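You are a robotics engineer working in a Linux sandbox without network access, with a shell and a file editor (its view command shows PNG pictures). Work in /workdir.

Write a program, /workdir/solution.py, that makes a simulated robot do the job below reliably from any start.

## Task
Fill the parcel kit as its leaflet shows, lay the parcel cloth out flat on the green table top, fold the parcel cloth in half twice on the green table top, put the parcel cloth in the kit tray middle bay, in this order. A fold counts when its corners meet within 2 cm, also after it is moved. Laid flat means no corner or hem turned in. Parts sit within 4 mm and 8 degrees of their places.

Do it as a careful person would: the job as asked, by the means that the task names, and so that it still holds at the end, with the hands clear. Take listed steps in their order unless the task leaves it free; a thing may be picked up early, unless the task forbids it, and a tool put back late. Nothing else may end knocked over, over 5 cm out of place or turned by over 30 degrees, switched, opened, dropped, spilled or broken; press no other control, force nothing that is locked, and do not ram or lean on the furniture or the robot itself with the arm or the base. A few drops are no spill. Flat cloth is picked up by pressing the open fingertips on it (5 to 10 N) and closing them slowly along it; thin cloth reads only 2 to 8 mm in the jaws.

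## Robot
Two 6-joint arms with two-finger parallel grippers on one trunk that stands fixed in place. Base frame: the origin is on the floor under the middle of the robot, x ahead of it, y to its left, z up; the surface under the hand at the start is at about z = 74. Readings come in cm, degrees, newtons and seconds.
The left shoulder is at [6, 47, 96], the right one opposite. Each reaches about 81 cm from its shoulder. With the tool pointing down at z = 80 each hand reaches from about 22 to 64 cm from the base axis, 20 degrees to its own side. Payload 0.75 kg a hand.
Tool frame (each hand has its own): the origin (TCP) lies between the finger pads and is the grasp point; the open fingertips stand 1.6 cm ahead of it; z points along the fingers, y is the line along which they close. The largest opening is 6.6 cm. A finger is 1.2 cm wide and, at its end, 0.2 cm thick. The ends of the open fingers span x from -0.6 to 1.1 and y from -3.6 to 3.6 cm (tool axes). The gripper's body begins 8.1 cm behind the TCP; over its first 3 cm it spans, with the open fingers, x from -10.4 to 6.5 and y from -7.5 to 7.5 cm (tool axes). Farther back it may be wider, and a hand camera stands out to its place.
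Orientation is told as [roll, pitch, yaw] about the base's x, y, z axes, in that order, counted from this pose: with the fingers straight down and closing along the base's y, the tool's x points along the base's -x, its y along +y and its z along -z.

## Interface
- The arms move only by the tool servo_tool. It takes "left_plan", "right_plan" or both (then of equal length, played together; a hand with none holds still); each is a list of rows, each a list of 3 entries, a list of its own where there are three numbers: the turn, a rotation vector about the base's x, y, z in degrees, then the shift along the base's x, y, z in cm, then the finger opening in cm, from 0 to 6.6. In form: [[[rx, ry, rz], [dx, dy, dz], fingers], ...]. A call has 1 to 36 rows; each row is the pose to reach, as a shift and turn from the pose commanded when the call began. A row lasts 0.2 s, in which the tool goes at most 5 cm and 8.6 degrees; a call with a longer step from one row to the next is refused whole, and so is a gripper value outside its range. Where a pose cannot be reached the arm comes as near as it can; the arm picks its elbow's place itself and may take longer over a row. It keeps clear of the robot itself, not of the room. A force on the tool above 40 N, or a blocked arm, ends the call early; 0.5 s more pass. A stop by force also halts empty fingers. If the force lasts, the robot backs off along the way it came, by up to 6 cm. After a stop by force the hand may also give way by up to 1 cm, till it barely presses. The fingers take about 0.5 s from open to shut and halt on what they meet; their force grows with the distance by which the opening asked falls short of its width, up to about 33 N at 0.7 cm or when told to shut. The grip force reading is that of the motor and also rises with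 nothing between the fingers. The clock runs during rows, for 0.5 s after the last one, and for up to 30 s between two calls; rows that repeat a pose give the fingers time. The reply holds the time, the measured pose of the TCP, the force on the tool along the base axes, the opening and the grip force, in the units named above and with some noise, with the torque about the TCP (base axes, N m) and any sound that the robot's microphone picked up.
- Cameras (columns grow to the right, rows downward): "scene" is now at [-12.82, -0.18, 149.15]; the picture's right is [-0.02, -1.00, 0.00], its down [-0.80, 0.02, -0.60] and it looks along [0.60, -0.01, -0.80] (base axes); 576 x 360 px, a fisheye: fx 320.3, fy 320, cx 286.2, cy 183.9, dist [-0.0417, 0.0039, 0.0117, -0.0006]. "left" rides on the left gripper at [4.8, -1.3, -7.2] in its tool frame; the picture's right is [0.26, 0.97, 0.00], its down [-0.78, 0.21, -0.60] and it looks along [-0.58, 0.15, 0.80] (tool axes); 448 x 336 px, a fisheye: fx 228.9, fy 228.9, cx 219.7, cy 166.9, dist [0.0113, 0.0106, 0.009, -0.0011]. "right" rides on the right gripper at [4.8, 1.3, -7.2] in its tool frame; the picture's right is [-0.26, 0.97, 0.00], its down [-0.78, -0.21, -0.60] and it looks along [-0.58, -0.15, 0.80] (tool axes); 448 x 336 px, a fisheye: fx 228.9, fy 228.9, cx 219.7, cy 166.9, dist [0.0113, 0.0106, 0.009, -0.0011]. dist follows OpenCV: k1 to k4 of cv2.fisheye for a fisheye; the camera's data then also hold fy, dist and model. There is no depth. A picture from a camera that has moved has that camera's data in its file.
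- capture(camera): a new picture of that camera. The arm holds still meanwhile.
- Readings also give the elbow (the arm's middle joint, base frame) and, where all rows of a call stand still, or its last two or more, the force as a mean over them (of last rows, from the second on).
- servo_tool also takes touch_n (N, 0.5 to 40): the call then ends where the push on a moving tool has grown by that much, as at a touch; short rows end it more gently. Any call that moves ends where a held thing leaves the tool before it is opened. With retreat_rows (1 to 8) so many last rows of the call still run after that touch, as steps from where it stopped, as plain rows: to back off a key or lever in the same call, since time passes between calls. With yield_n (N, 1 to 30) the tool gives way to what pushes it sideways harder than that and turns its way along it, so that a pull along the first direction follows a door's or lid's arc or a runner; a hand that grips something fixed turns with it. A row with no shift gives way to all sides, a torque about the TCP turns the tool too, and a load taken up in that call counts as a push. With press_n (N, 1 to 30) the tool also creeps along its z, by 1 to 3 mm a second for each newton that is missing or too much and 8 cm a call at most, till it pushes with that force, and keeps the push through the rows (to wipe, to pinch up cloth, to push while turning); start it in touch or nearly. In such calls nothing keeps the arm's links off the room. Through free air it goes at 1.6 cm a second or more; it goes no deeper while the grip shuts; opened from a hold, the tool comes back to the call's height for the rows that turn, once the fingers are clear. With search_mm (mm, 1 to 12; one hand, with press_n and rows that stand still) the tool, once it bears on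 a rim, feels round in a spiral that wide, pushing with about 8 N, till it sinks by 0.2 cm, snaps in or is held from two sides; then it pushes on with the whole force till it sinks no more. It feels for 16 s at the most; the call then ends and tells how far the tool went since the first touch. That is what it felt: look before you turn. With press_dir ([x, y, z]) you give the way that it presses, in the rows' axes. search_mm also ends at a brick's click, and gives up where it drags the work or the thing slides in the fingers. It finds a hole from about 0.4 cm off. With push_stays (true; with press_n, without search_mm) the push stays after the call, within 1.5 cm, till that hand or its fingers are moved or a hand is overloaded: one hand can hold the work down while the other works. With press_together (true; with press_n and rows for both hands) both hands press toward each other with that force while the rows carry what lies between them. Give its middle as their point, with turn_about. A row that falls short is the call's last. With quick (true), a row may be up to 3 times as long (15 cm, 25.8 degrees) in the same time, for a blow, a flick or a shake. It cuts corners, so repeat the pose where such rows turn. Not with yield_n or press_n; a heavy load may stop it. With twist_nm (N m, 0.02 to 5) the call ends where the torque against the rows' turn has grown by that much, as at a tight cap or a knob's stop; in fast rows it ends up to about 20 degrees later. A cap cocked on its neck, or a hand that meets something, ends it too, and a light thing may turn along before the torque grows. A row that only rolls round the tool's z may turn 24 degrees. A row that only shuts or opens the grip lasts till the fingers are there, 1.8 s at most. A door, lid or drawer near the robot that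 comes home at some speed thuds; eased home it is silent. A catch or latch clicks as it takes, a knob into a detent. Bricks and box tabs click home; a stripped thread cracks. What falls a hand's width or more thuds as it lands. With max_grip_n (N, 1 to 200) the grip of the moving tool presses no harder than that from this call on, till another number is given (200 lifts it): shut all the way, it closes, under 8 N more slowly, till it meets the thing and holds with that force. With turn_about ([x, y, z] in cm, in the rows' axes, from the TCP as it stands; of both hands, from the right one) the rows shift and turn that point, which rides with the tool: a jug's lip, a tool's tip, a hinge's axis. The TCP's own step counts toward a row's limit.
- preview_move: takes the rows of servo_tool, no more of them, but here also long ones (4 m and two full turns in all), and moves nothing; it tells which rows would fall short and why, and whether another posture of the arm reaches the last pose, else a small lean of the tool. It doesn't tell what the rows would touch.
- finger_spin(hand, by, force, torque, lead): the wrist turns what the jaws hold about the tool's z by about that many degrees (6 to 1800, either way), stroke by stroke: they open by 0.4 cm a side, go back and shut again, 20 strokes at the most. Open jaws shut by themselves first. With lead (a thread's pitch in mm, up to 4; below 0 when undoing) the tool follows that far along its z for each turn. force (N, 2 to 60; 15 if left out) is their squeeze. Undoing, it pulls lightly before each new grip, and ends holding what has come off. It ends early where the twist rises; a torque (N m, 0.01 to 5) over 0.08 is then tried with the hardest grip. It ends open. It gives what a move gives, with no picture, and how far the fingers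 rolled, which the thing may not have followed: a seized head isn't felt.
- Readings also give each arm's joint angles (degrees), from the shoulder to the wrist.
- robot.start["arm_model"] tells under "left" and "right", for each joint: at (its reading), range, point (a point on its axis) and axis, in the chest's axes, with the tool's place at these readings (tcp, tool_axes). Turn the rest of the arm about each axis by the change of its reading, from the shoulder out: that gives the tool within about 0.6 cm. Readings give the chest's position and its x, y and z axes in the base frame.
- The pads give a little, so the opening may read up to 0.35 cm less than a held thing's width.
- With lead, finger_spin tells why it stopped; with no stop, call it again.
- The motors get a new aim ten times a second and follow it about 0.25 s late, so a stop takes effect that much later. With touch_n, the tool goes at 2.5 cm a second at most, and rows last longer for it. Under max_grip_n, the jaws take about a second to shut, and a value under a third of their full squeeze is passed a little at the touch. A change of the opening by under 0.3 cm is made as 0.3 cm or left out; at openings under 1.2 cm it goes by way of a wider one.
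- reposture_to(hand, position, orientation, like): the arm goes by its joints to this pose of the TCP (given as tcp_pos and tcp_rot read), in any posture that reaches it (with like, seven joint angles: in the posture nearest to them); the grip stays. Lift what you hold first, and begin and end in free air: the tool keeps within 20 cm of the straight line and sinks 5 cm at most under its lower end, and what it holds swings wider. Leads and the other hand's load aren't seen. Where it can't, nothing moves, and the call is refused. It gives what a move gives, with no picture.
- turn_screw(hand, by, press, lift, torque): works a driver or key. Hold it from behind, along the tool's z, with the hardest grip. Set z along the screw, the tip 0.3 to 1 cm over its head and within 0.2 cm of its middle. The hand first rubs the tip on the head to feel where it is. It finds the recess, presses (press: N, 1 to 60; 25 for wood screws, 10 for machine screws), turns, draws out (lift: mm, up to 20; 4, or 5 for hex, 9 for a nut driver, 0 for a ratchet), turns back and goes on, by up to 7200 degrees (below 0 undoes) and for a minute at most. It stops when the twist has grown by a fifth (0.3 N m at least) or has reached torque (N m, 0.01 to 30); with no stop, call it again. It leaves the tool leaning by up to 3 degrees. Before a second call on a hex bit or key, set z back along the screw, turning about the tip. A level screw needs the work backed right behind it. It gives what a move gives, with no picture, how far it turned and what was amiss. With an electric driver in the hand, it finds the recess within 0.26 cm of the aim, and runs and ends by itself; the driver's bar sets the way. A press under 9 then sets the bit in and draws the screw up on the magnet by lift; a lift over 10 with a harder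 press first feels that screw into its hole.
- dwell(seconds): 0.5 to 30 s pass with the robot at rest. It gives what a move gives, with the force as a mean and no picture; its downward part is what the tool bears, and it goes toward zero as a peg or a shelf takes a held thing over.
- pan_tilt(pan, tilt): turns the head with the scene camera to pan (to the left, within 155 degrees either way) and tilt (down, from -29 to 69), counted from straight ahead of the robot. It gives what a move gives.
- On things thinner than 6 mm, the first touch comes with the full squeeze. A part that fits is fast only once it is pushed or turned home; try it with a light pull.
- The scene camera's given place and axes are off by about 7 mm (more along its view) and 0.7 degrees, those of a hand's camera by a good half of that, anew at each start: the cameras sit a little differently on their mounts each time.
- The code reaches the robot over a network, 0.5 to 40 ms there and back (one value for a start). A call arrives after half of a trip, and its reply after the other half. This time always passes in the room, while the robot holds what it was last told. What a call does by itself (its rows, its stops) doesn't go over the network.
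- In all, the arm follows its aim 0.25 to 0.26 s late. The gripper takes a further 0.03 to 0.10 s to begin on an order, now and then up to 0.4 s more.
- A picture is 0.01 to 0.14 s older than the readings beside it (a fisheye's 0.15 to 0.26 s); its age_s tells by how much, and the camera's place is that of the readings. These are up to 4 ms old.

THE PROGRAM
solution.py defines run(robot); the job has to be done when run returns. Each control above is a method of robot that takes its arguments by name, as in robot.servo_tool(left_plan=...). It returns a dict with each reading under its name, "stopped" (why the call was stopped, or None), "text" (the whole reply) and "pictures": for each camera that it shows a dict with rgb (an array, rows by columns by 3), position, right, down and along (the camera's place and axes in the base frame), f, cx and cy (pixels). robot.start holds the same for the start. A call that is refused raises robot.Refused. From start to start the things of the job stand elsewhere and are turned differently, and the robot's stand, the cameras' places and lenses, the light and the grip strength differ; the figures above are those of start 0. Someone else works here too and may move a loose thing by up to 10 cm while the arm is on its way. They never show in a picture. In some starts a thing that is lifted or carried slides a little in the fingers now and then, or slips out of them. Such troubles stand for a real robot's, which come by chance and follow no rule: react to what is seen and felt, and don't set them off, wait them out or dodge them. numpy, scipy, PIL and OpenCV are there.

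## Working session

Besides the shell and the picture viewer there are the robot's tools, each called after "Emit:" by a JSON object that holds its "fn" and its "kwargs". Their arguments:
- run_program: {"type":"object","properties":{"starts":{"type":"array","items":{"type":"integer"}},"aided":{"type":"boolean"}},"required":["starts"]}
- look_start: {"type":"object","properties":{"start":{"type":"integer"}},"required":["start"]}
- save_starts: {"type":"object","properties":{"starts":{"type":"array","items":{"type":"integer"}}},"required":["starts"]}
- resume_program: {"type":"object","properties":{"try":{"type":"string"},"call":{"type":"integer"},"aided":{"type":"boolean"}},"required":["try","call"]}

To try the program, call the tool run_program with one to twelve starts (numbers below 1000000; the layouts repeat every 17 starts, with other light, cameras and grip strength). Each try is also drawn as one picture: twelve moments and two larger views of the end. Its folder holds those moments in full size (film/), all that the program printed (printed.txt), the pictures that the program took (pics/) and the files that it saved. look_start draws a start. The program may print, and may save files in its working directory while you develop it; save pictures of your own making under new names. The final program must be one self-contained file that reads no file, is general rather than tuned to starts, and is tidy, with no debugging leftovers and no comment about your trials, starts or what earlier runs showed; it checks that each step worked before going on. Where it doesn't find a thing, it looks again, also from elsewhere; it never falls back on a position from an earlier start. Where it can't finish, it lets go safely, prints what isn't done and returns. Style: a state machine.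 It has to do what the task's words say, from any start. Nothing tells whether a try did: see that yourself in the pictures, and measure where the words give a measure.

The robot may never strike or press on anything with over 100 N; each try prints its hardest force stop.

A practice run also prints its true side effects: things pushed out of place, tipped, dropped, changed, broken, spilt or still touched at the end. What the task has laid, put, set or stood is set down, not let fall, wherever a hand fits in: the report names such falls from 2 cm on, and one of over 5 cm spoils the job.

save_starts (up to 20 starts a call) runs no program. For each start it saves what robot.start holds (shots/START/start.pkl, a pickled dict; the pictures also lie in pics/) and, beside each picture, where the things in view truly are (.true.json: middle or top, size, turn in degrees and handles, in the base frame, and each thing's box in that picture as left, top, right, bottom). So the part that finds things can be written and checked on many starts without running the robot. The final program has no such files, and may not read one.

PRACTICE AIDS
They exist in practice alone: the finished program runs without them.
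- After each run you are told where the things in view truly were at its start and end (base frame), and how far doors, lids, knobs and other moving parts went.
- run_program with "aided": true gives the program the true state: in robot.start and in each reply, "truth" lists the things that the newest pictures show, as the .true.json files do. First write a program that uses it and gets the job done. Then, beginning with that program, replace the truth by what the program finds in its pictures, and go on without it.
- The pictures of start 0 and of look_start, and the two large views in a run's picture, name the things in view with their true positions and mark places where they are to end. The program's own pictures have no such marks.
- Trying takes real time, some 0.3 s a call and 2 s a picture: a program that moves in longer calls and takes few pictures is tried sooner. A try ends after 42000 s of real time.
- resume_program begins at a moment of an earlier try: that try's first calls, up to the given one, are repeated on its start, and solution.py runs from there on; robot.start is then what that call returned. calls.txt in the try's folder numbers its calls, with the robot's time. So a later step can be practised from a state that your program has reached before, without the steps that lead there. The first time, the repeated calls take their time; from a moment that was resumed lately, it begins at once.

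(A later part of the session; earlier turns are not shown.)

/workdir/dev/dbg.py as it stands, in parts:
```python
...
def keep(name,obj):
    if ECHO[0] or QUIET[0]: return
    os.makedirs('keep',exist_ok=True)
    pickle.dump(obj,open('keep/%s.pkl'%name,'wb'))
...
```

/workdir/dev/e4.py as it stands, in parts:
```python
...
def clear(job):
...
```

View /workdir/pics/a.png

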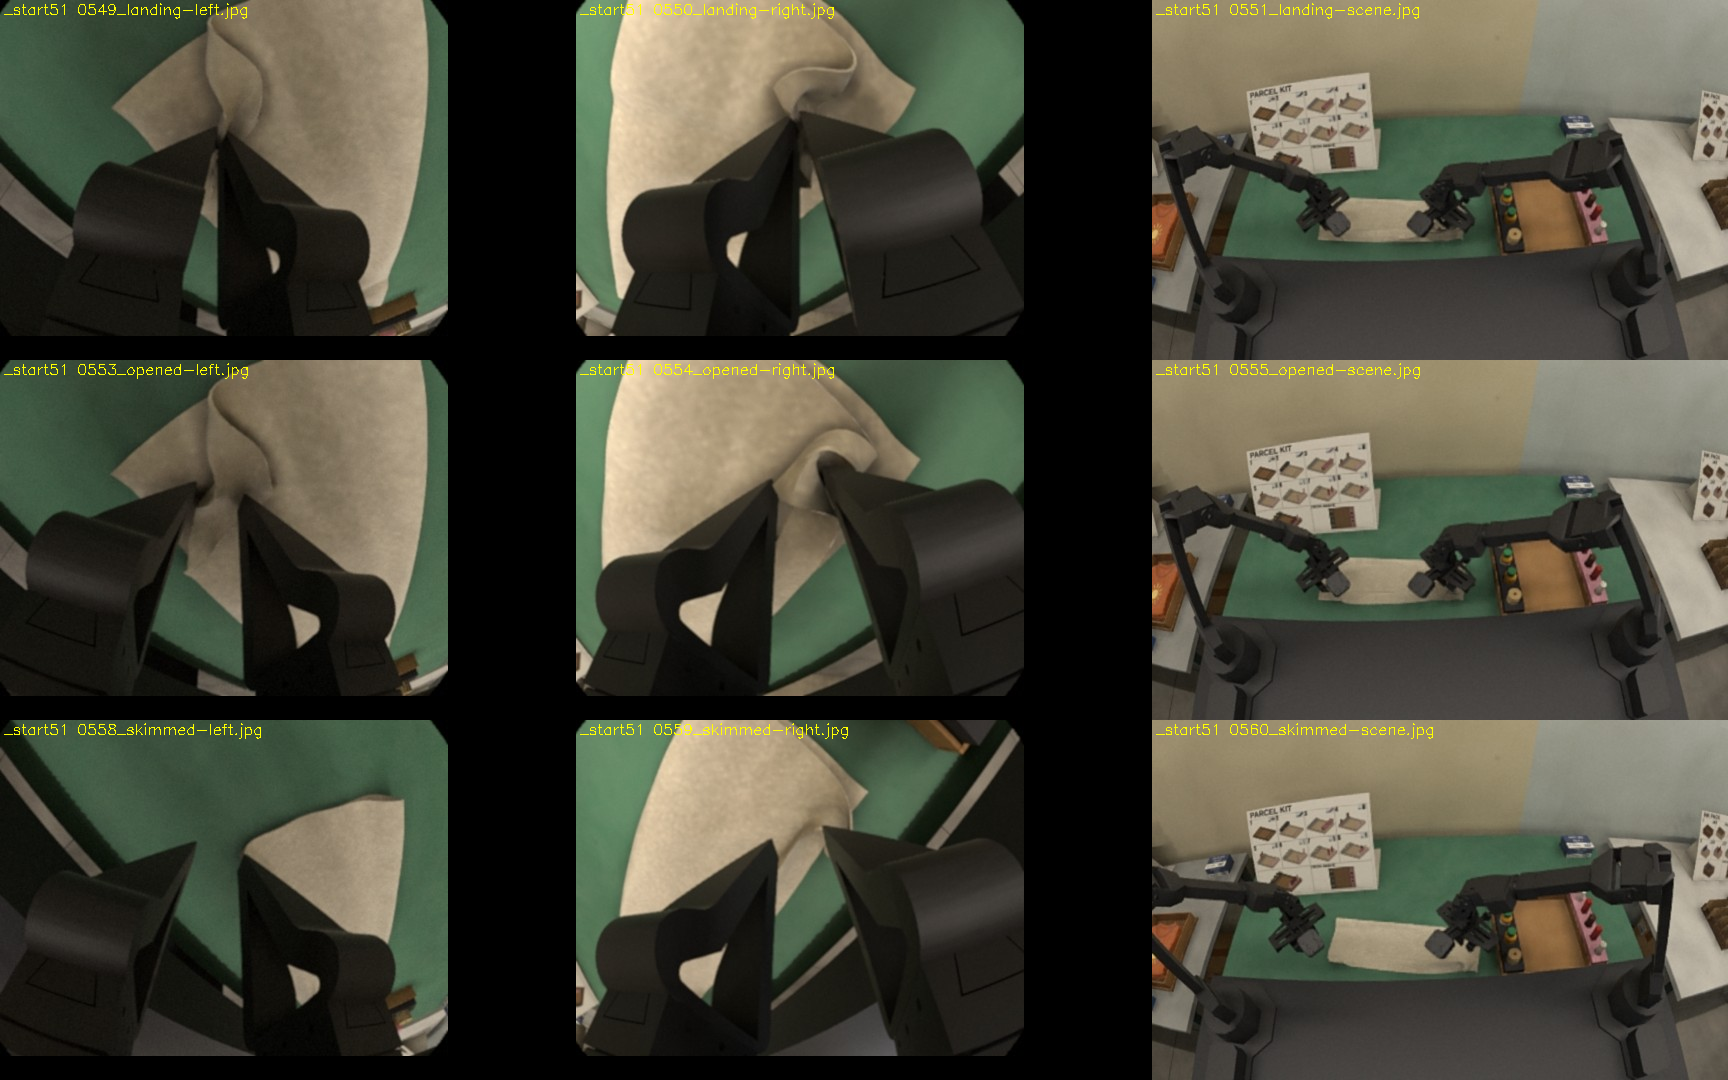

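```bash
cd /workdir && python3 - <<'E'
from PIL import Image
d='runs/016_start51/dbg/'
names=['0537_pinched-left','0541_v-left','0545_v-left','0549_landing-left','0538_pinched-right','0542_v-right','0546_v-right','0550_landing-right']
W=Image.new('RGB',(1600,800))
for i,n in enumerate(names):
    im=Image.open(d+n+'.jpg').crop((100,0,340,240)).resize((400,400),Image.LANCZOS)
    W.paste(im,(i%4*400,i//4*400))
W.save('pics/a.png')
names=['0543_v-scene','0547_v-scene','0551_landing-scene','0560_skimmed-scene']
W=Image.new('RGB',(1600,720))
for i,n in enumerate(names):
    im=Image.open(d+n+'.jpg').crop((140,165,340,255)).resize((800,360),Image.LANCZOS)
    W.paste(im,(i%2*800,i//2*360))
W.save('pics/b.png')
E
```

```text
(no output)
```

View /workdir/pics/a.png

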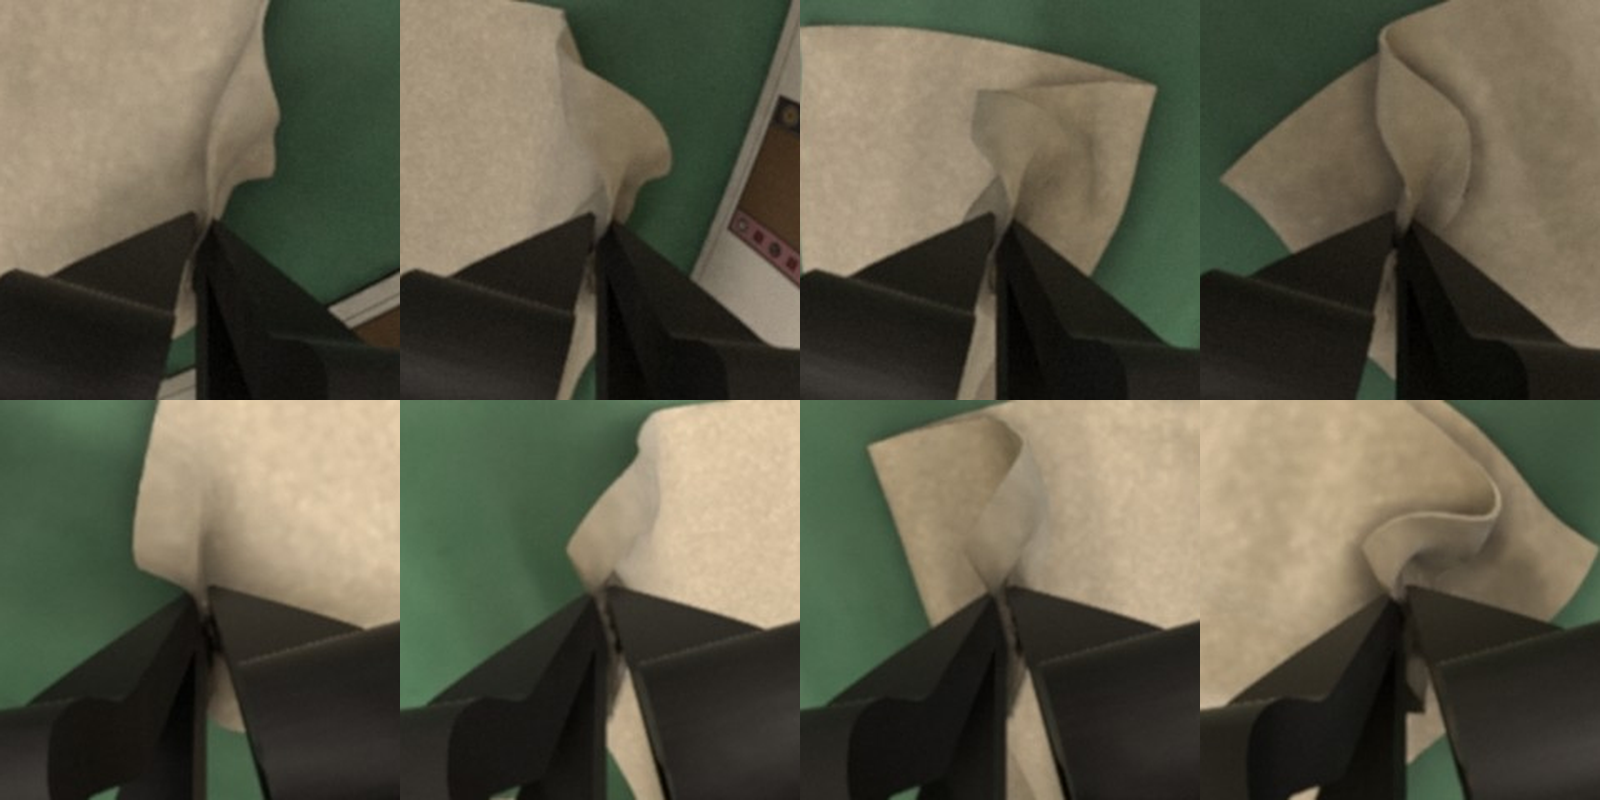

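View /workdir/pics/b.png

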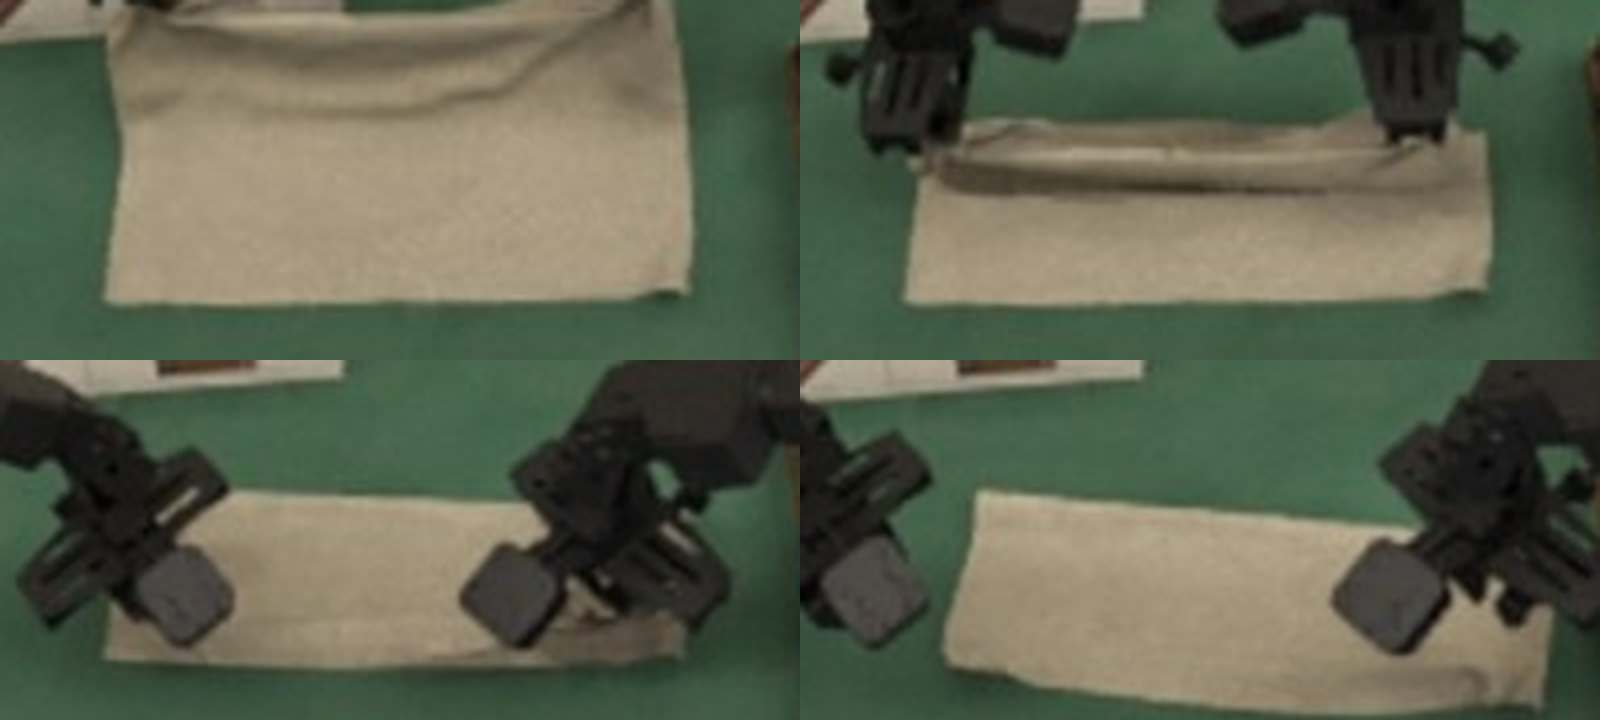

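```bash
cd /workdir && for d in runs/015_start*; do echo == $d; grep -E 'STATE (fold|stow)|TRUE (look|before fold|stowed)' $d/log.txt | awk '/STATE (fold|stow)/{f=1} f' | grep -v 'before fold' | sed -E 's/CHECKPOINT.*//' | cut -c1-200 | head -8; done; sed -n '/def fold_grabs/,/def put_back/p' src_015/h_cloth.py | head -150
```

```text
== runs/015_start34
[422 774] STATE fold 
[462 866] TRUE look ((34.01 24.72 74.10) (30.53 -3.21 74.30) (26.56 -6.74 76.10) (29.16 18.58 74.10)) open 0.48 top 76.70 d01 28.1 d32 25.5 d03 7.8 d12 5.6 max 32.4
[489 923] TRUE look ((30.51 24.89 74.10) (28.94 -3.92 74.90) (28.09 -10.03 74.10) (22.27 16.43 74.10)) open 0.53 top 76.50 d01 28.9 d32 27.1 d03 11.8 d12 6.2 max 35.0
[524 984] TRUE look ((22.71 36.73 74.10) (42.85 19.89 74.10) (19.70 -11.70 76.30) (39.24 7.86 75.00)) open 0.44 top 76.50 d01 26.2 d32 27.7 d03 33.3 d12 39.2 max 48.6
[550 1041] TRUE look ((19.88 27.81 74.80) (48.67 29.34 74.10) (47.60 -11.27 74.50) (29.58 -8.51 74.10)) open 0.81 top 77.00 d01 28.8 d32 18.2 d03 37.6 d12 40.6 max 47.9
[568 1092] TRUE look ((26.98 2.86 74.50) (34.29 -9.78 74.20) (38.89 -9.64 74.10) (31.67 -8.00 74.50)) open 0.16 top 81.10 d01 14.6 d32 7.4 d03 11.8 d12 4.6 max 17.3
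== runs/015_start35
== runs/015_start36
== runs/015_start37
[376 725] STATE fold 
[395 754] TRUE look ((17.56 27.37 74.10) (44.98 29.51 74.10) (47.98 -11.83 74.10) (18.57 -12.24 74.40)) open 0.97 top 75.40 d01 27.5 d32 29.4 d03 39.6 d12 41.4 max 49.6
[395 754] STATE fold 
[414 783] TRUE look ((17.56 27.37 74.10) (44.98 29.51 74.10) (47.98 -11.83 74.10) (18.57 -12.24 74.40)) open 0.97 top 75.40 d01 27.5 d32 29.4 d03 39.6 d12 41.4 max 49.6
[414 783] STATE fold 
[445 843] TRUE look ((28.62 23.76 75.20) (24.15 -4.19 74.30) (25.63 -6.71 76.20) (29.78 19.35 74.70)) open 0.50 top 76.90 d01 28.3 d32 26.4 d03 4.6 d12 3.5 max 30.6
[461 874] TRUE look ((29.22 23.66 75.20) (24.65 -4.30 74.30) (25.83 -6.81 76.00) (29.98 19.35 74.70)) open 0.48 top 76.90 d01 28.3 d32 26.5 d03 4.4 d12 3.3 max 30.7
== runs/015_start39
[461 814] STATE fold 
[480 843] TRUE look ((18.74 29.92 74.10) (47.64 29.51 74.10) (47.68 -11.09 74.80) (18.48 -10.88 74.40)) open 0.97 top 75.00 d01 28.9 d32 29.2 d03 40.8 d12 40.6 max 50.2
[480 843] STATE fold 
[500 879] TRUE look ((18.74 29.92 74.10) (47.64 29.51 74.10) (47.68 -11.09 74.80) (18.48 -10.88 74.40)) open 0.97 top 75.00 d01 28.9 d32 29.2 d03 40.8 d12 40.6 max 50.2
[500 879] STATE fold 
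[520 915] TRUE look ((18.74 29.92 74.10) (47.64 29.51 74.10) (47.68 -11.09 74.80) (18.48 -10.88 74.40)) open 0.97 top 75.00 d01 28.9 d32 29.2 d03 40.8 d12 40.6 max 50.2
[520 915] STATE fold 
[540 950] TRUE look ((18.74 29.92 74.10) (47.64 29.51 74.10) (47.68 -11.09 74.80) (18.48 -10.88 74.40)) open 0.97 top 75.00 d01 28.9 d32 29.2 d03 40.8 d12 40.6 max 50.2
== runs/015_start41
== runs/015_start42
[403 733] STATE fold 
[440 792] TRUE look ((30.12 21.22 74.30) (25.86 -8.03 74.30) (27.05 -8.14 75.10) (34.41 20.47 74.30)) open 0.47 top 76.80 d01 29.6 d32 29.6 d03 4.4 d12 1.4 max 29.8
[440 792] STATE fold 
[486 862] TRUE look ((29.37 9.33 74.20) (33.67 8.88 74.40) (31.36 8.40 75.20) (32.37 9.49 74.10)) open 0.27 top 77.40 d01 4.3 d32 1.8 d03 3.0 d12 2.5 max 4.3
[486 862] STATE stow 
[514 910] TRUE stowed ((42.61 -36.14 74.50) (45.32 -43.07 74.50) (44.09 -37.26 74.70) (38.98 -38.59 74.50)) open 0.18 top 78.30 d01 7.4 d32 5.3 d03 4.4 d12 5.9 max 7.8
== runs/015_start44
== runs/015_start46
== runs/015_start47
== runs/015_start48
== runs/015_start50
[414 781] STATE fold 
[450 836] TRUE look ((29.62 20.15 74.70) (29.73 -9.15 74.30) (30.13 -9.05 75.10) (31.42 18.95 74.50)) open 0.50 top 76.80 d01 29.3 d32 28.0 d03 2.2 d12 0.9 max 29.3
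[450 836] STATE fold 
[492 893] TRUE look ((25.33 5.75 74.40) (34.73 5.95 74.40) (29.83 7.05 74.30) (27.83 2.95 74.10)) open 0.27 top 77.60 d01 9.4 d32 4.6 d03 3.8 d12 5.0 max 9.4
[492 893] STATE stow 
[521 948] TRUE stowed ((49.33 -37.35 74.80) (45.64 -45.85 75.00) (50.84 -42.45 74.50) (45.04 -40.45 74.50)) open 0.21 top 78.80 d01 9.3 d32 6.1 d03 5.3 d12 6.2 max 9.3
    def fold_grabs(self, corners, angles, tail):
        """The grabs that lift these corners, swivel them side by side, lay the tail down and land on it."""
        grabs, landings, ways = self.ends(corners, angles), self.ends(tail, angles), self.tail_ways(tail, angles)
        across = unit(corners[0] - corners[1])
        peek = corners.mean(0) + 4 * np.cross(across, Z) + 7 * Z
        shares, swivel = np.array([0, 0.33, 0.66, 1]), wrap(90 - heading(across))
        for arm, grab in grabs.items():
            top = np.r_[28, tail[:, 1].mean(), ways[arm][0, 2]]
            lifts = peek + shares[:, None] * (top - peek) + turn(2, shares * swivel) @ (grab.shut - corners.mean(0))
            grab.stops, grab.spins = np.vstack([lifts, ways[arm]]), swivel * np.r_[shares, 1, 1, 1, 1]
            grab.landing = landings[arm]
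        return grabs

    def fold_ways(self):
        """Ways to fold, each with what speaks against it: the corners to lift, their pinches' angles, the tail's place."""
        quad, width = self.outline.quad(), self.SIZES[self.folds][1]
        sides = np.roll(quad, -1, 0) - quad
        for k in range(4):
            tip = self.outline.tip(quad[k], unit(sides[k]), -unit(sides[k - 1]), 5, 1.8)
            quad[k] = quad[k] if tip is None else tip
        x = max((np.clip(self.board - 24, 24.3, 25), 27.5)[self.folds], self.finder.front + 3.7)
        angles, places = (((45, 22, 0), (5, 8, 2)), ((25, 12, 0), (-1.5, 1, -4)))[self.folds]
        angles = dbg.V.get('angles', (angles, angles))[self.folds]  # DBG
        for k in range(int(norm(sides[0]) > norm(sides[1])), 4, 2):
            corners = quad[[k, k - 3]]
            able = [[(rank, angle) for rank, angle in enumerate(angles)
                     if self.hands.pinches(arm, self.ends(corners, (angle, angle))[arm])] for arm in self.rig.arms]
            for choice in itertools.product(*able, enumerate(places)) if unit(sides[k])[1] < 0.55 else ():
                ranks, (left, right, y) = zip(*choice)
                yield np.dot(ranks, (2, 2, 1.5)), corners, (left, right), on_table([(x, y + width / 2), (x, y - width / 2)])

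    def tail_corners(self, guesses, reach):
        """The corners of the tail as the head sees them near these guesses; None unless both lie flat."""
        now, corners = self.seen(self.picture()), []
        for guess, side in zip(guesses, (Y, -Y)):
            rim = on_table(now.rim[norm(now.rim - guess[:2]) < reach])
            point = rim[(rim @ (side - X)).argmax()] if len(rim) else guess
            tip = now.tip(point, X, -side, 5.5, 1.2)
            log('tail', point[:2], tip)  # DBG
            if tip is not None and norm(tip - point) < 1.0:
                corners.append(tip)
        dbg.status('tail')  # DBG
        return np.array(corners) if len(corners) == 2 else None

    def lay_tail(self, tail, angles):
        """Lays the tail of the hanging cloth down until it lies well; gives its corners."""
        hands, width = self.hands, self.SIZES[self.folds][1]
        for attempt in range(4):
            place = tail + 0.7 * attempt * X
            plan = hands.onward(self.tail_ways(place, angles))
            hands.carry(plan and plan[:1])
            self.rig.call("dwell", seconds=0.8)
            hands.carry(plan[1:], 1.6)
            corners = self.tail_corners(place, 7)
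            if corners is not None and abs(norm(corners[0] - corners[1]) - width) < 1.5 + 0.5 * attempt:
                return corners
        raise Retry("the tail of the cloth does not lie down flat")

    def fold(self):
        """Lifts one end by its corners, lays the other end down first, and brings the corners onto its corners."""
        rig, hands, best = self.rig, self.hands, (np.inf,)
        for drawback, *way in sorted(self.fold_ways(), key=lambda way: way[0]):
            if best[0] > drawback + 7:
                grabs = self.fold_grabs(*way)
                cost, plan = hands.plan(grabs)
                log('fold way', way[0][:, :2].round(1).tolist(), way[1], way[2].mean(0)[:2], cost)  # DBG
                best = min(best, (cost + drawback, plan, grabs, *way), key=lambda entry: entry[0])
        if len(best) == 1:
            print("the hands do not reach an end of the cloth")
            self.folds = 0
            return "spread"
        _, plan, grabs, corners, angles, tail = best
        log('fold plan', angles, [list(p.values()) for p in (plan[0], plan[-1])])  # DBG
        across = unit(corners[0] - corners[1])
        along, inwards = np.cross(across, Z), (-across, across)
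        now, poses = self.approach(grabs, plan[0]), dict(plan[0])
        for k, arm in enumerate(rig.arms):
            tip = now.tip(corners[k], along, inwards[k], 4, 1.2)
            log('hover tip', corners[k][:2], tip)  # DBG
            if tip is not None:
                poses[arm], corners[k] = shifted(poses[arm], tip - corners[k]), tip
        dbg.status('before fold')  # DBG
        hands.take(grabs, poses, (0.12, 0.27)[self.folds], 9 + self.folds + min(self.misses, 2))
        dbg.shots(self, 'taken')  # DBG
        hands.carry(plan[1:2])
        k = (corners @ self.stack).argmax() if self.folds else 0
        if self.folds and self.left_behind(corners[k], along, inwards[k]):
            return self.put_back(grabs, poses)
        self.finder.cloth.T = None
        hands.carry(plan[2:5], 2.2)
        self.close(grabs, self.lay_tail(tail, angles), angles)
        self.stack = (Y, -Y)[k] * self.folds - X
        self.folds, self.misses = self.folds + 1, 0
        return "inspect"

    def close(self, grabs, corners, angles):
        """Rolls the upper half over, and lets its corners go on these corners of the tail."""
        hands, (length, width) = self.hands, self.SIZES[self.folds]
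        shares = np.array([[0.72], [0.48]])
        ends = {arm: grab.shut + Z for arm, grab in self.ends(corners, angles).items()}
        hands.carry(hands.onward({arm: end + (apply(arm.tcp, PAD) - end) * (shares - 0.1 * np.sin(np.pi * shares) * X)
                                  for arm, end in ends.items()}), 1.6)
        again = self.tail_corners(corners, 3)
        corners = corners if again is None else again
        landings = self.ends(corners, angles)
        plan = hands.onward({arm: [grab.shut + 1.5 * X + 4 * Z] for arm, grab in landings.items()}, landings)
        log('close', corners[:, :2].round(2).tolist(), plan and list(plan[-1].values()))  # DBG
        for arm, landing in landings.items():
            landing.opening = grabs[arm].opening
        hands.lay(landings, plan)
        dbg.shots(self, 'folded')  # DBG
        self.expect(corners.mean(0) + length / 4 * X, length / 2 * X, width * Y)

    def put_back(self, grabs, poses):
```

```bash
cd /workdir && grep -n -B2 -A32 'def ends' src_015/h_cloth.py | cut -c1-200; grep -E 'fold plan|TRUE (before fold|taken|tail|landing|folded)|close|lifted' runs/015_start50/log.txt | tail -22 | cut -c1-240; ls runs/015_start50/dbg | tail -75 | tr '\n' ' '
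```

```text
272-    # ------------------------------------------------------------ folding
273-
274:    def ends(self, corners, angles):
275-        """The pinches at the two corners of an end; the first corner and angle are the left hand's."""
276-        opening, margin = ((4.6, 0.8), (5.5 + 0.5 * min(self.misses, 2), 1.1))[self.folds]
277-        across = unit(corners[0] - corners[1])
278-        return {arm: nip(corner, np.cross(across, Z), inward, opening, angle, (margin, margin + 0.8 * (1 - angle / 45)))
279-                for arm, corner, inward, angle in zip(self.rig.arms, corners, (-across, across), angles)}
280-
281-    def tail_ways(self, tail, angles):
282-        """For each hand, stops that let the cloth's tail down, drag its corners to tail, and lay half of it out."""
283-        length, ways = self.SIZES[self.folds][0], {}
284-        touch = max(-4.5, self.finder.front + 0.9 - tail[0, 0])
285-        for corner, (arm, grab) in zip(tail, self.ends(tail, angles).items()):
286-            hang = length - (grab.shut - corner) @ X
287-            stops = [(touch, hang + 5), (touch, hang + 0.7), (0.22 * hang + 5.8, 0.78 * hang),
288-                     (length / 2 + 1.5, hang - length / 2 + 0.5)]
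289-            ways[arm] = on_table((corner[0], grab.shut[1])) + np.array(stops) @ (X, Z)
290-        return ways
291-
292-    def fold_grabs(self, corners, angles, tail):
293-        """The grabs that lift these corners, swivel them side by side, lay the tail down and land on it."""
294-        grabs, landings, ways = self.ends(corners, angles), self.ends(tail, angles), self.tail_ways(tail, angles)
295-        across = unit(corners[0] - corners[1])
296-        peek = corners.mean(0) + 4 * np.cross(across, Z) + 7 * Z
297-        shares, swivel = np.array([0, 0.33, 0.66, 1]), wrap(90 - heading(across))
298-        for arm, grab in grabs.items():
299-            top = np.r_[28, tail[:, 1].mean(), ways[arm][0, 2]]
300-            lifts = peek + shares[:, None] * (top - peek) + turn(2, shares * swivel) @ (grab.shut - corners.mean(0))
301-            grab.stops, grab.spins = np.vstack([lifts, ways[arm]]), swivel * np.r_[shares, 1, 1, 1, 1]
302-            grab.landing = landings[arm]
303-        return grabs
304-
305-    def fold_ways(self):
306-        """Ways to fold, each with what speaks against it: the corners to lift, their pinches' angles, the tail's place."""
[405 768] TRUE landing ((23.92 30.95 74.50) (50.22 28.55 74.10) (49.83 -11.55 76.20) (21.33 -10.55 74.10)) open 0.91 top 76.20 d01 26.4 d32 28.6 d03 41.6 d12 40.2 max 49.8
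[414 781] fold plan (45 45) ((P(27.06 -6.17 75.69|x -138.0|z -0.154 -0.139 -0.978) P(48.08 -7.57 75.67|x -48.0|z -0.047 0.052 -0.998)) (P(29.46 15.32 75.60|x 135.0|z 0.000 0.000 -1.000) P(29.38 -5.40 75.67|x -135.0|z 0.049 0.049 -0.998)))
[418 791] TRUE before fold ((25.72 30.85 74.50) (53.92 28.15 74.30) (51.73 -12.25 74.80) (22.43 -10.55 74.20)) open 0.98 top 75.20 d01 28.3 d32 29.4 d03 41.5 d12 40.5 max 50.3
[423 802] lifted (0.19 0.26)
[426 802] TRUE taken ((25.22 30.45 74.40) (53.92 28.05 74.40) (50.13 -10.35 78.60) (25.63 -9.25 75.20)) open 0.87 top 78.60 d01 28.8 d32 24.8 d03 39.7 d12 38.8 max 48.0
[432 818] TRUE tail ((30.22 19.85 74.80) (30.03 -8.95 74.40) (45.13 -7.65 93.20) (45.12 16.75 89.30)) open 0.49 top 93.20 d01 28.8 d32 24.7 d03 21.0 d12 24.1 max 36.3
[434 821] TRUE tail ((30.22 19.85 74.80) (30.13 -8.95 74.40) (37.13 -7.35 85.00) (37.22 16.85 81.00)) open 0.51 top 85.00 d01 28.8 d32 24.5 d03 9.8 d12 12.8 max 29.9
[434 821] close ((30.63 20.14) (30.32 -9.27)) (P(34.73 15.95 75.67|x 134.4|z 0.049 -0.050 -0.998) P(34.51 -5.17 75.67|x -135.6|z 0.050 0.049 -0.998))
[438 824] TRUE landing ((30.22 19.85 74.90) (30.13 -9.05 74.40) (32.03 -7.35 77.10) (32.02 17.55 74.20)) open 0.50 top 77.10 d01 28.9 d32 25.1 d03 3.0 d12 3.7 max 28.9
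[446 833] TRUE folded ((29.62 20.15 74.70) (29.73 -9.15 74.30) (30.13 -9.05 75.10) (31.42 18.95 74.50)) open 0.50 top 76.80 d01 29.3 d32 28.0 d03 2.2 d12 0.9 max 29.3
[450 836] fold plan (0 45) ((P(31.49 -2.78 75.91|x -179.9|z 0.407 0.001 -0.914) P(45.56 -4.03 75.67|x -44.9|z 0.099 -0.098 -0.990)) (P(34.10 7.51 75.93|x 90.0|z -0.000 -0.469 -0.883) P(32.67 -6.71 75.60|x -135.0|z 0.000 0.000 -1.000)))
[455 849] TRUE before fold ((29.62 20.15 74.70) (29.73 -9.15 74.30) (30.13 -9.05 75.10) (31.42 18.95 74.50)) open 0.50 top 76.80 d01 29.3 d32 28.0 d03 2.2 d12 0.9 max 29.3
[460 859] lifted (0.90 0.38)
[463 859] TRUE taken ((30.12 19.95 74.80) (30.63 -4.35 74.10) (30.03 -2.95 75.20) (31.72 18.65 74.50)) open 0.41 top 78.10 d01 24.3 d32 21.7 d03 2.1 d12 1.9 max 24.3
[473 874] TRUE tail ((28.13 7.25 74.20) (43.93 8.05 79.20) (43.23 8.95 81.30) (30.73 3.95 74.10)) open 0.28 top 86.50 d01 16.6 d32 15.3 d03 4.2 d12 2.4 max 16.8
[475 876] TRUE tail ((27.83 7.05 74.30) (38.43 8.15 75.40) (37.83 8.95 77.50) (30.53 3.85 74.10)) open 0.27 top 81.80 d01 10.7 d32 9.5 d03 4.2 d12 2.3 max 10.7
[475 876] close ((27.65 7.25) (32.71 -13.09)) (P(34.41 7.41 75.91|x 104.0|z 0.098 -0.395 -0.914) P(36.59 -6.63 75.67|x -121.0|z -0.072 -0.119 -0.990))
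[479 879] TRUE landing ((26.93 6.75 74.40) (35.63 7.55 74.30) (33.93 8.65 74.40) (29.63 3.75 74.10)) open 0.26 top 78.10 d01 8.7 d32 6.5 d03 4.0 d12 2.0 max 8.7
[488 891] TRUE folded ((25.33 5.75 74.40) (34.73 5.95 74.40) (29.83 7.05 74.30) (27.83 2.95 74.10)) open 0.27 top 77.60 d01 9.4 d32 4.6 d03 3.8 d12 5.0 max 9.4
[501 914] lifted (0.42)
[503 914] TRUE taken ((29.83 6.85 74.40) (34.83 5.75 74.50) (32.73 9.05 76.70) (32.53 4.35 74.80)) open 0.23 top 78.80 d01 5.1 d32 5.1 d03 3.7 d12 4.5 max 5.1
[514 931] TRUE landing ((47.74 -39.15 74.80) (45.64 -45.45 74.80) (50.14 -42.75 74.60) (45.04 -41.25 74.50)) open 0.19 top 79.10 d01 6.6 d32 5.3 d03 3.4 d12 5.3 max 6.6
0331_v-left.jpg 0332_v-right.jpg 0333_top.jpg 0333_v-scene.jpg 0336_v-left.jpg 0337_v-right.jpg 0364_landing-left.jpg 0365_landing-right.jpg 0366_landing-scene.jpg 0373_v-left.jpg 0374_v-right.jpg 0375_v-scene.jpg 0377_v-left.jpg 0378_v-scene.jpg 0380_v-left.jpg 0381_top.jpg 0381_v-scene.jpg 0383_v-left.jpg 0384_v-right.jpg 0403_landing-left.jpg 0404_landing-right.jpg 0405_landing-scene.jpg 0412_v-left.jpg 0413_v-right.jpg 0414_top.jpg 0414_v-scene.jpg 0417_v-left.jpg 0418_v-right.jpg 0424_taken-left.jpg 0425_taken-right.jpg 0426_taken-scene.jpg 0432_v-scene.jpg 0434_v-scene.jpg 0436_landing-left.jpg 0437_landing-right.jpg 0438_landing-scene.jpg 0444_folded-left.jpg 0445_folded-right.jpg 0446_folded-scene.jpg 0448_v-left.jpg 0449_v-right.jpg 0450_top.jpg 0450_v-scene.jpg 0454_v-left.jpg 0455_v-right.jpg 0461_taken-left.jpg 0462_taken-right.jpg 0463_taken-scene.jpg 0465_v-scene.jpg 0466_peek-left.jpg 0467_peek-right.jpg 0468_peek-scene.jpg 0473_v-scene.jpg 0475_v-scene.jpg 0477_landing-left.jpg 0478_landing-right.jpg 0479_landing-scene.jpg 0486_folded-left.jpg 0487_folded-right.jpg 0488_folded-scene.jpg 0490_v-left.jpg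 0491_v-right.jpg 0492_top.jpg 0492_v-scene.jpg 0496_v-right.jpg 0502_taken-right.jpg 0503_taken-scene.jpg 0505_v-scene.jpg 0506_peek-right.jpg 0507_peek-scene.jpg 0510_hanging-right.jpg 0511_hanging-scene.jpg 0513_landing-right.jpg 0514_landing-scene.jpg 0521_check-right.jpg 
```

```bash
cd /workdir && cat > dev/jit.py <<'E'
"""Tiny tracing compiler (dev only): every value is four doubles; used by my offline cloth model."""
import ctypes, mmap, struct, contextlib, numpy as np
S = np.zeros((20000, 4)); top = 0; code = bytearray(); held = None; consts = {}; keep = []
def slot():
    global top; top += 1; return top - 1
def emit(h, s=None, tail=b''):
    code.extend(bytes.fromhex(h) + (struct.pack('<i', 32 * s) if s is not None else b'') + tail)
def load(v):
    global held
    if held != v.s: emit('C5FD1087', v.s); held = v.s
def out():
    global held
    v = V(slot()); emit('C5FD1187', v.s); held = v.s; return v
def forget():
    global held; held = None
def C(x):
    if isinstance(x, V): return x
    k = tuple(np.broadcast_to(np.array(x, float), 4))
    if k not in consts: consts[k] = V(slot()); S[consts[k].s] = k
    return consts[k]
def op(o, a, b):
    a, b = C(a), C(b); load(a); emit('C5FD' + o + '87', b.s); return out()
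class V:
    def __init__(s, n): s.s = n
    def __add__(a, b): return op('58', a, b)
    def __radd__(a, b): return op('58', a, b)
    def __mul__(a, b): return op('59', a, b)
    def __rmul__(a, b): return op('59', a, b)
    def __sub__(a, b): return op('5C', a, b)
    def __rsub__(a, b): return op('5C', b, a)
    def __truediv__(a, b): return op('5E', a, b)
    def __rtruediv__(a, b): return op('5E', b, a)
    def __neg__(a): return op('5C', 0, a)
    def perm(a, *p): emit('C4E3FD0187', a.s, bytes([sum(k << 2 * i for i, k in enumerate(p))])); return out()
    def __getitem__(a, k): return a.perm(k, k, k, k)
    def __matmul__(a, b):
        b = C(b); load(a); emit('C5FD5987', b.s); emit('C5FD7CC0 C4E3FD01C84E C5FD58C1'); return out()
    def set(a, b):
        global held; load(C(b)); emit('C5FD1187', a.s); held = a.s
    @property
    def value(a): return S[a.s]
def var(x=None):
    v = V(slot())
    if x is not None: v.set(x)
    return v
def vmin(a, b): return op('5D', a, b)
def vmax(a, b): return op('5F', a, b)
def clip(a, lo, hi): return vmin(vmax(a, lo), hi)
def sqrt(a): emit('C5FD5187', a.s); return out()
def cross(a, b): return (a * b.perm(1, 2, 0, 3) - b * a.perm(1, 2, 0, 3)).perm(1, 2, 0, 3)
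def jump(h): emit(h, 0); return len(code)
def land(at): code[at - 4:at] = struct.pack('<i', len(code) - at); forget()
@contextlib.contextmanager
def less(a, b):
    a, b = C(a), C(b); load(b); emit('C5F92F87', a.s); at = jump('0F86'); yield; land(at)
@contextlib.contextmanager
def allless(a, b):
    load(a); emit('C5FDC287', b.s, b'\x01'); forget(); emit('C5FD50C0 83E007 83F807'); at = jump('0F85'); yield; land(at)
def loop(a, b):
    i = var(a); forget(); start = len(code)
    with less(i, b):
        yield i
        i.set(i + 1); emit('E9'); code.extend(struct.pack('<i', start - len(code) - 4))
class Row:
    def __init__(r, A, i):
        i = C(i); r.s = slot(); keep.append(A); assert A.flags.c_contiguous and A.shape[-1] == 4
        emit('C4E1FB2C87', i.s); emit('4869C0', None, struct.pack('<i', A.strides[0]))
        emit('48B9', None, struct.pack('<Q', A.ctypes.data)); emit('4801C8'); emit('488987', r.s)
    def __getitem__(r, k): emit('488B87', r.s); emit('C5FD1080', k); return out()
    def __setitem__(r, k, v): load(C(v)); emit('488B87', r.s); emit('C5FD1180', k)
def compiled(f):
    code.clear(); forget(); f(); emit('C5F877 C3')
    m = mmap.mmap(-1, len(code), prot=7); m.write(code); keep.append(m)
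    g = ctypes.CFUNCTYPE(None, ctypes.c_void_p)(ctypes.addressof(ctypes.c_char.from_buffer(m))); p = S.ctypes.data
    return lambda: g(p)
if __name__ == '__main__':
    A = np.random.rand(5, 3, 4); A[..., 3] = 0; B = A.copy()
    @compiled
    def t():
        for i in loop(0, 5):
            r = Row(A, i); a, b = r[0], r[1]
            with less(a[0], 0.5): r[2] = cross(a, b) / sqrt(a @ b)
    t(); print(np.abs(np.where(B[:, :1, 0] < .5, np.cross(B[:, 0, :3], B[:, 1, :3]) / np.sqrt((B[:, 0] * B[:, 1]).sum(1))[:, None], B[:, 2, :3]) - A[:, 2, :3]).max())
E
python3 dev/jit.py
```

```text
0.0
```

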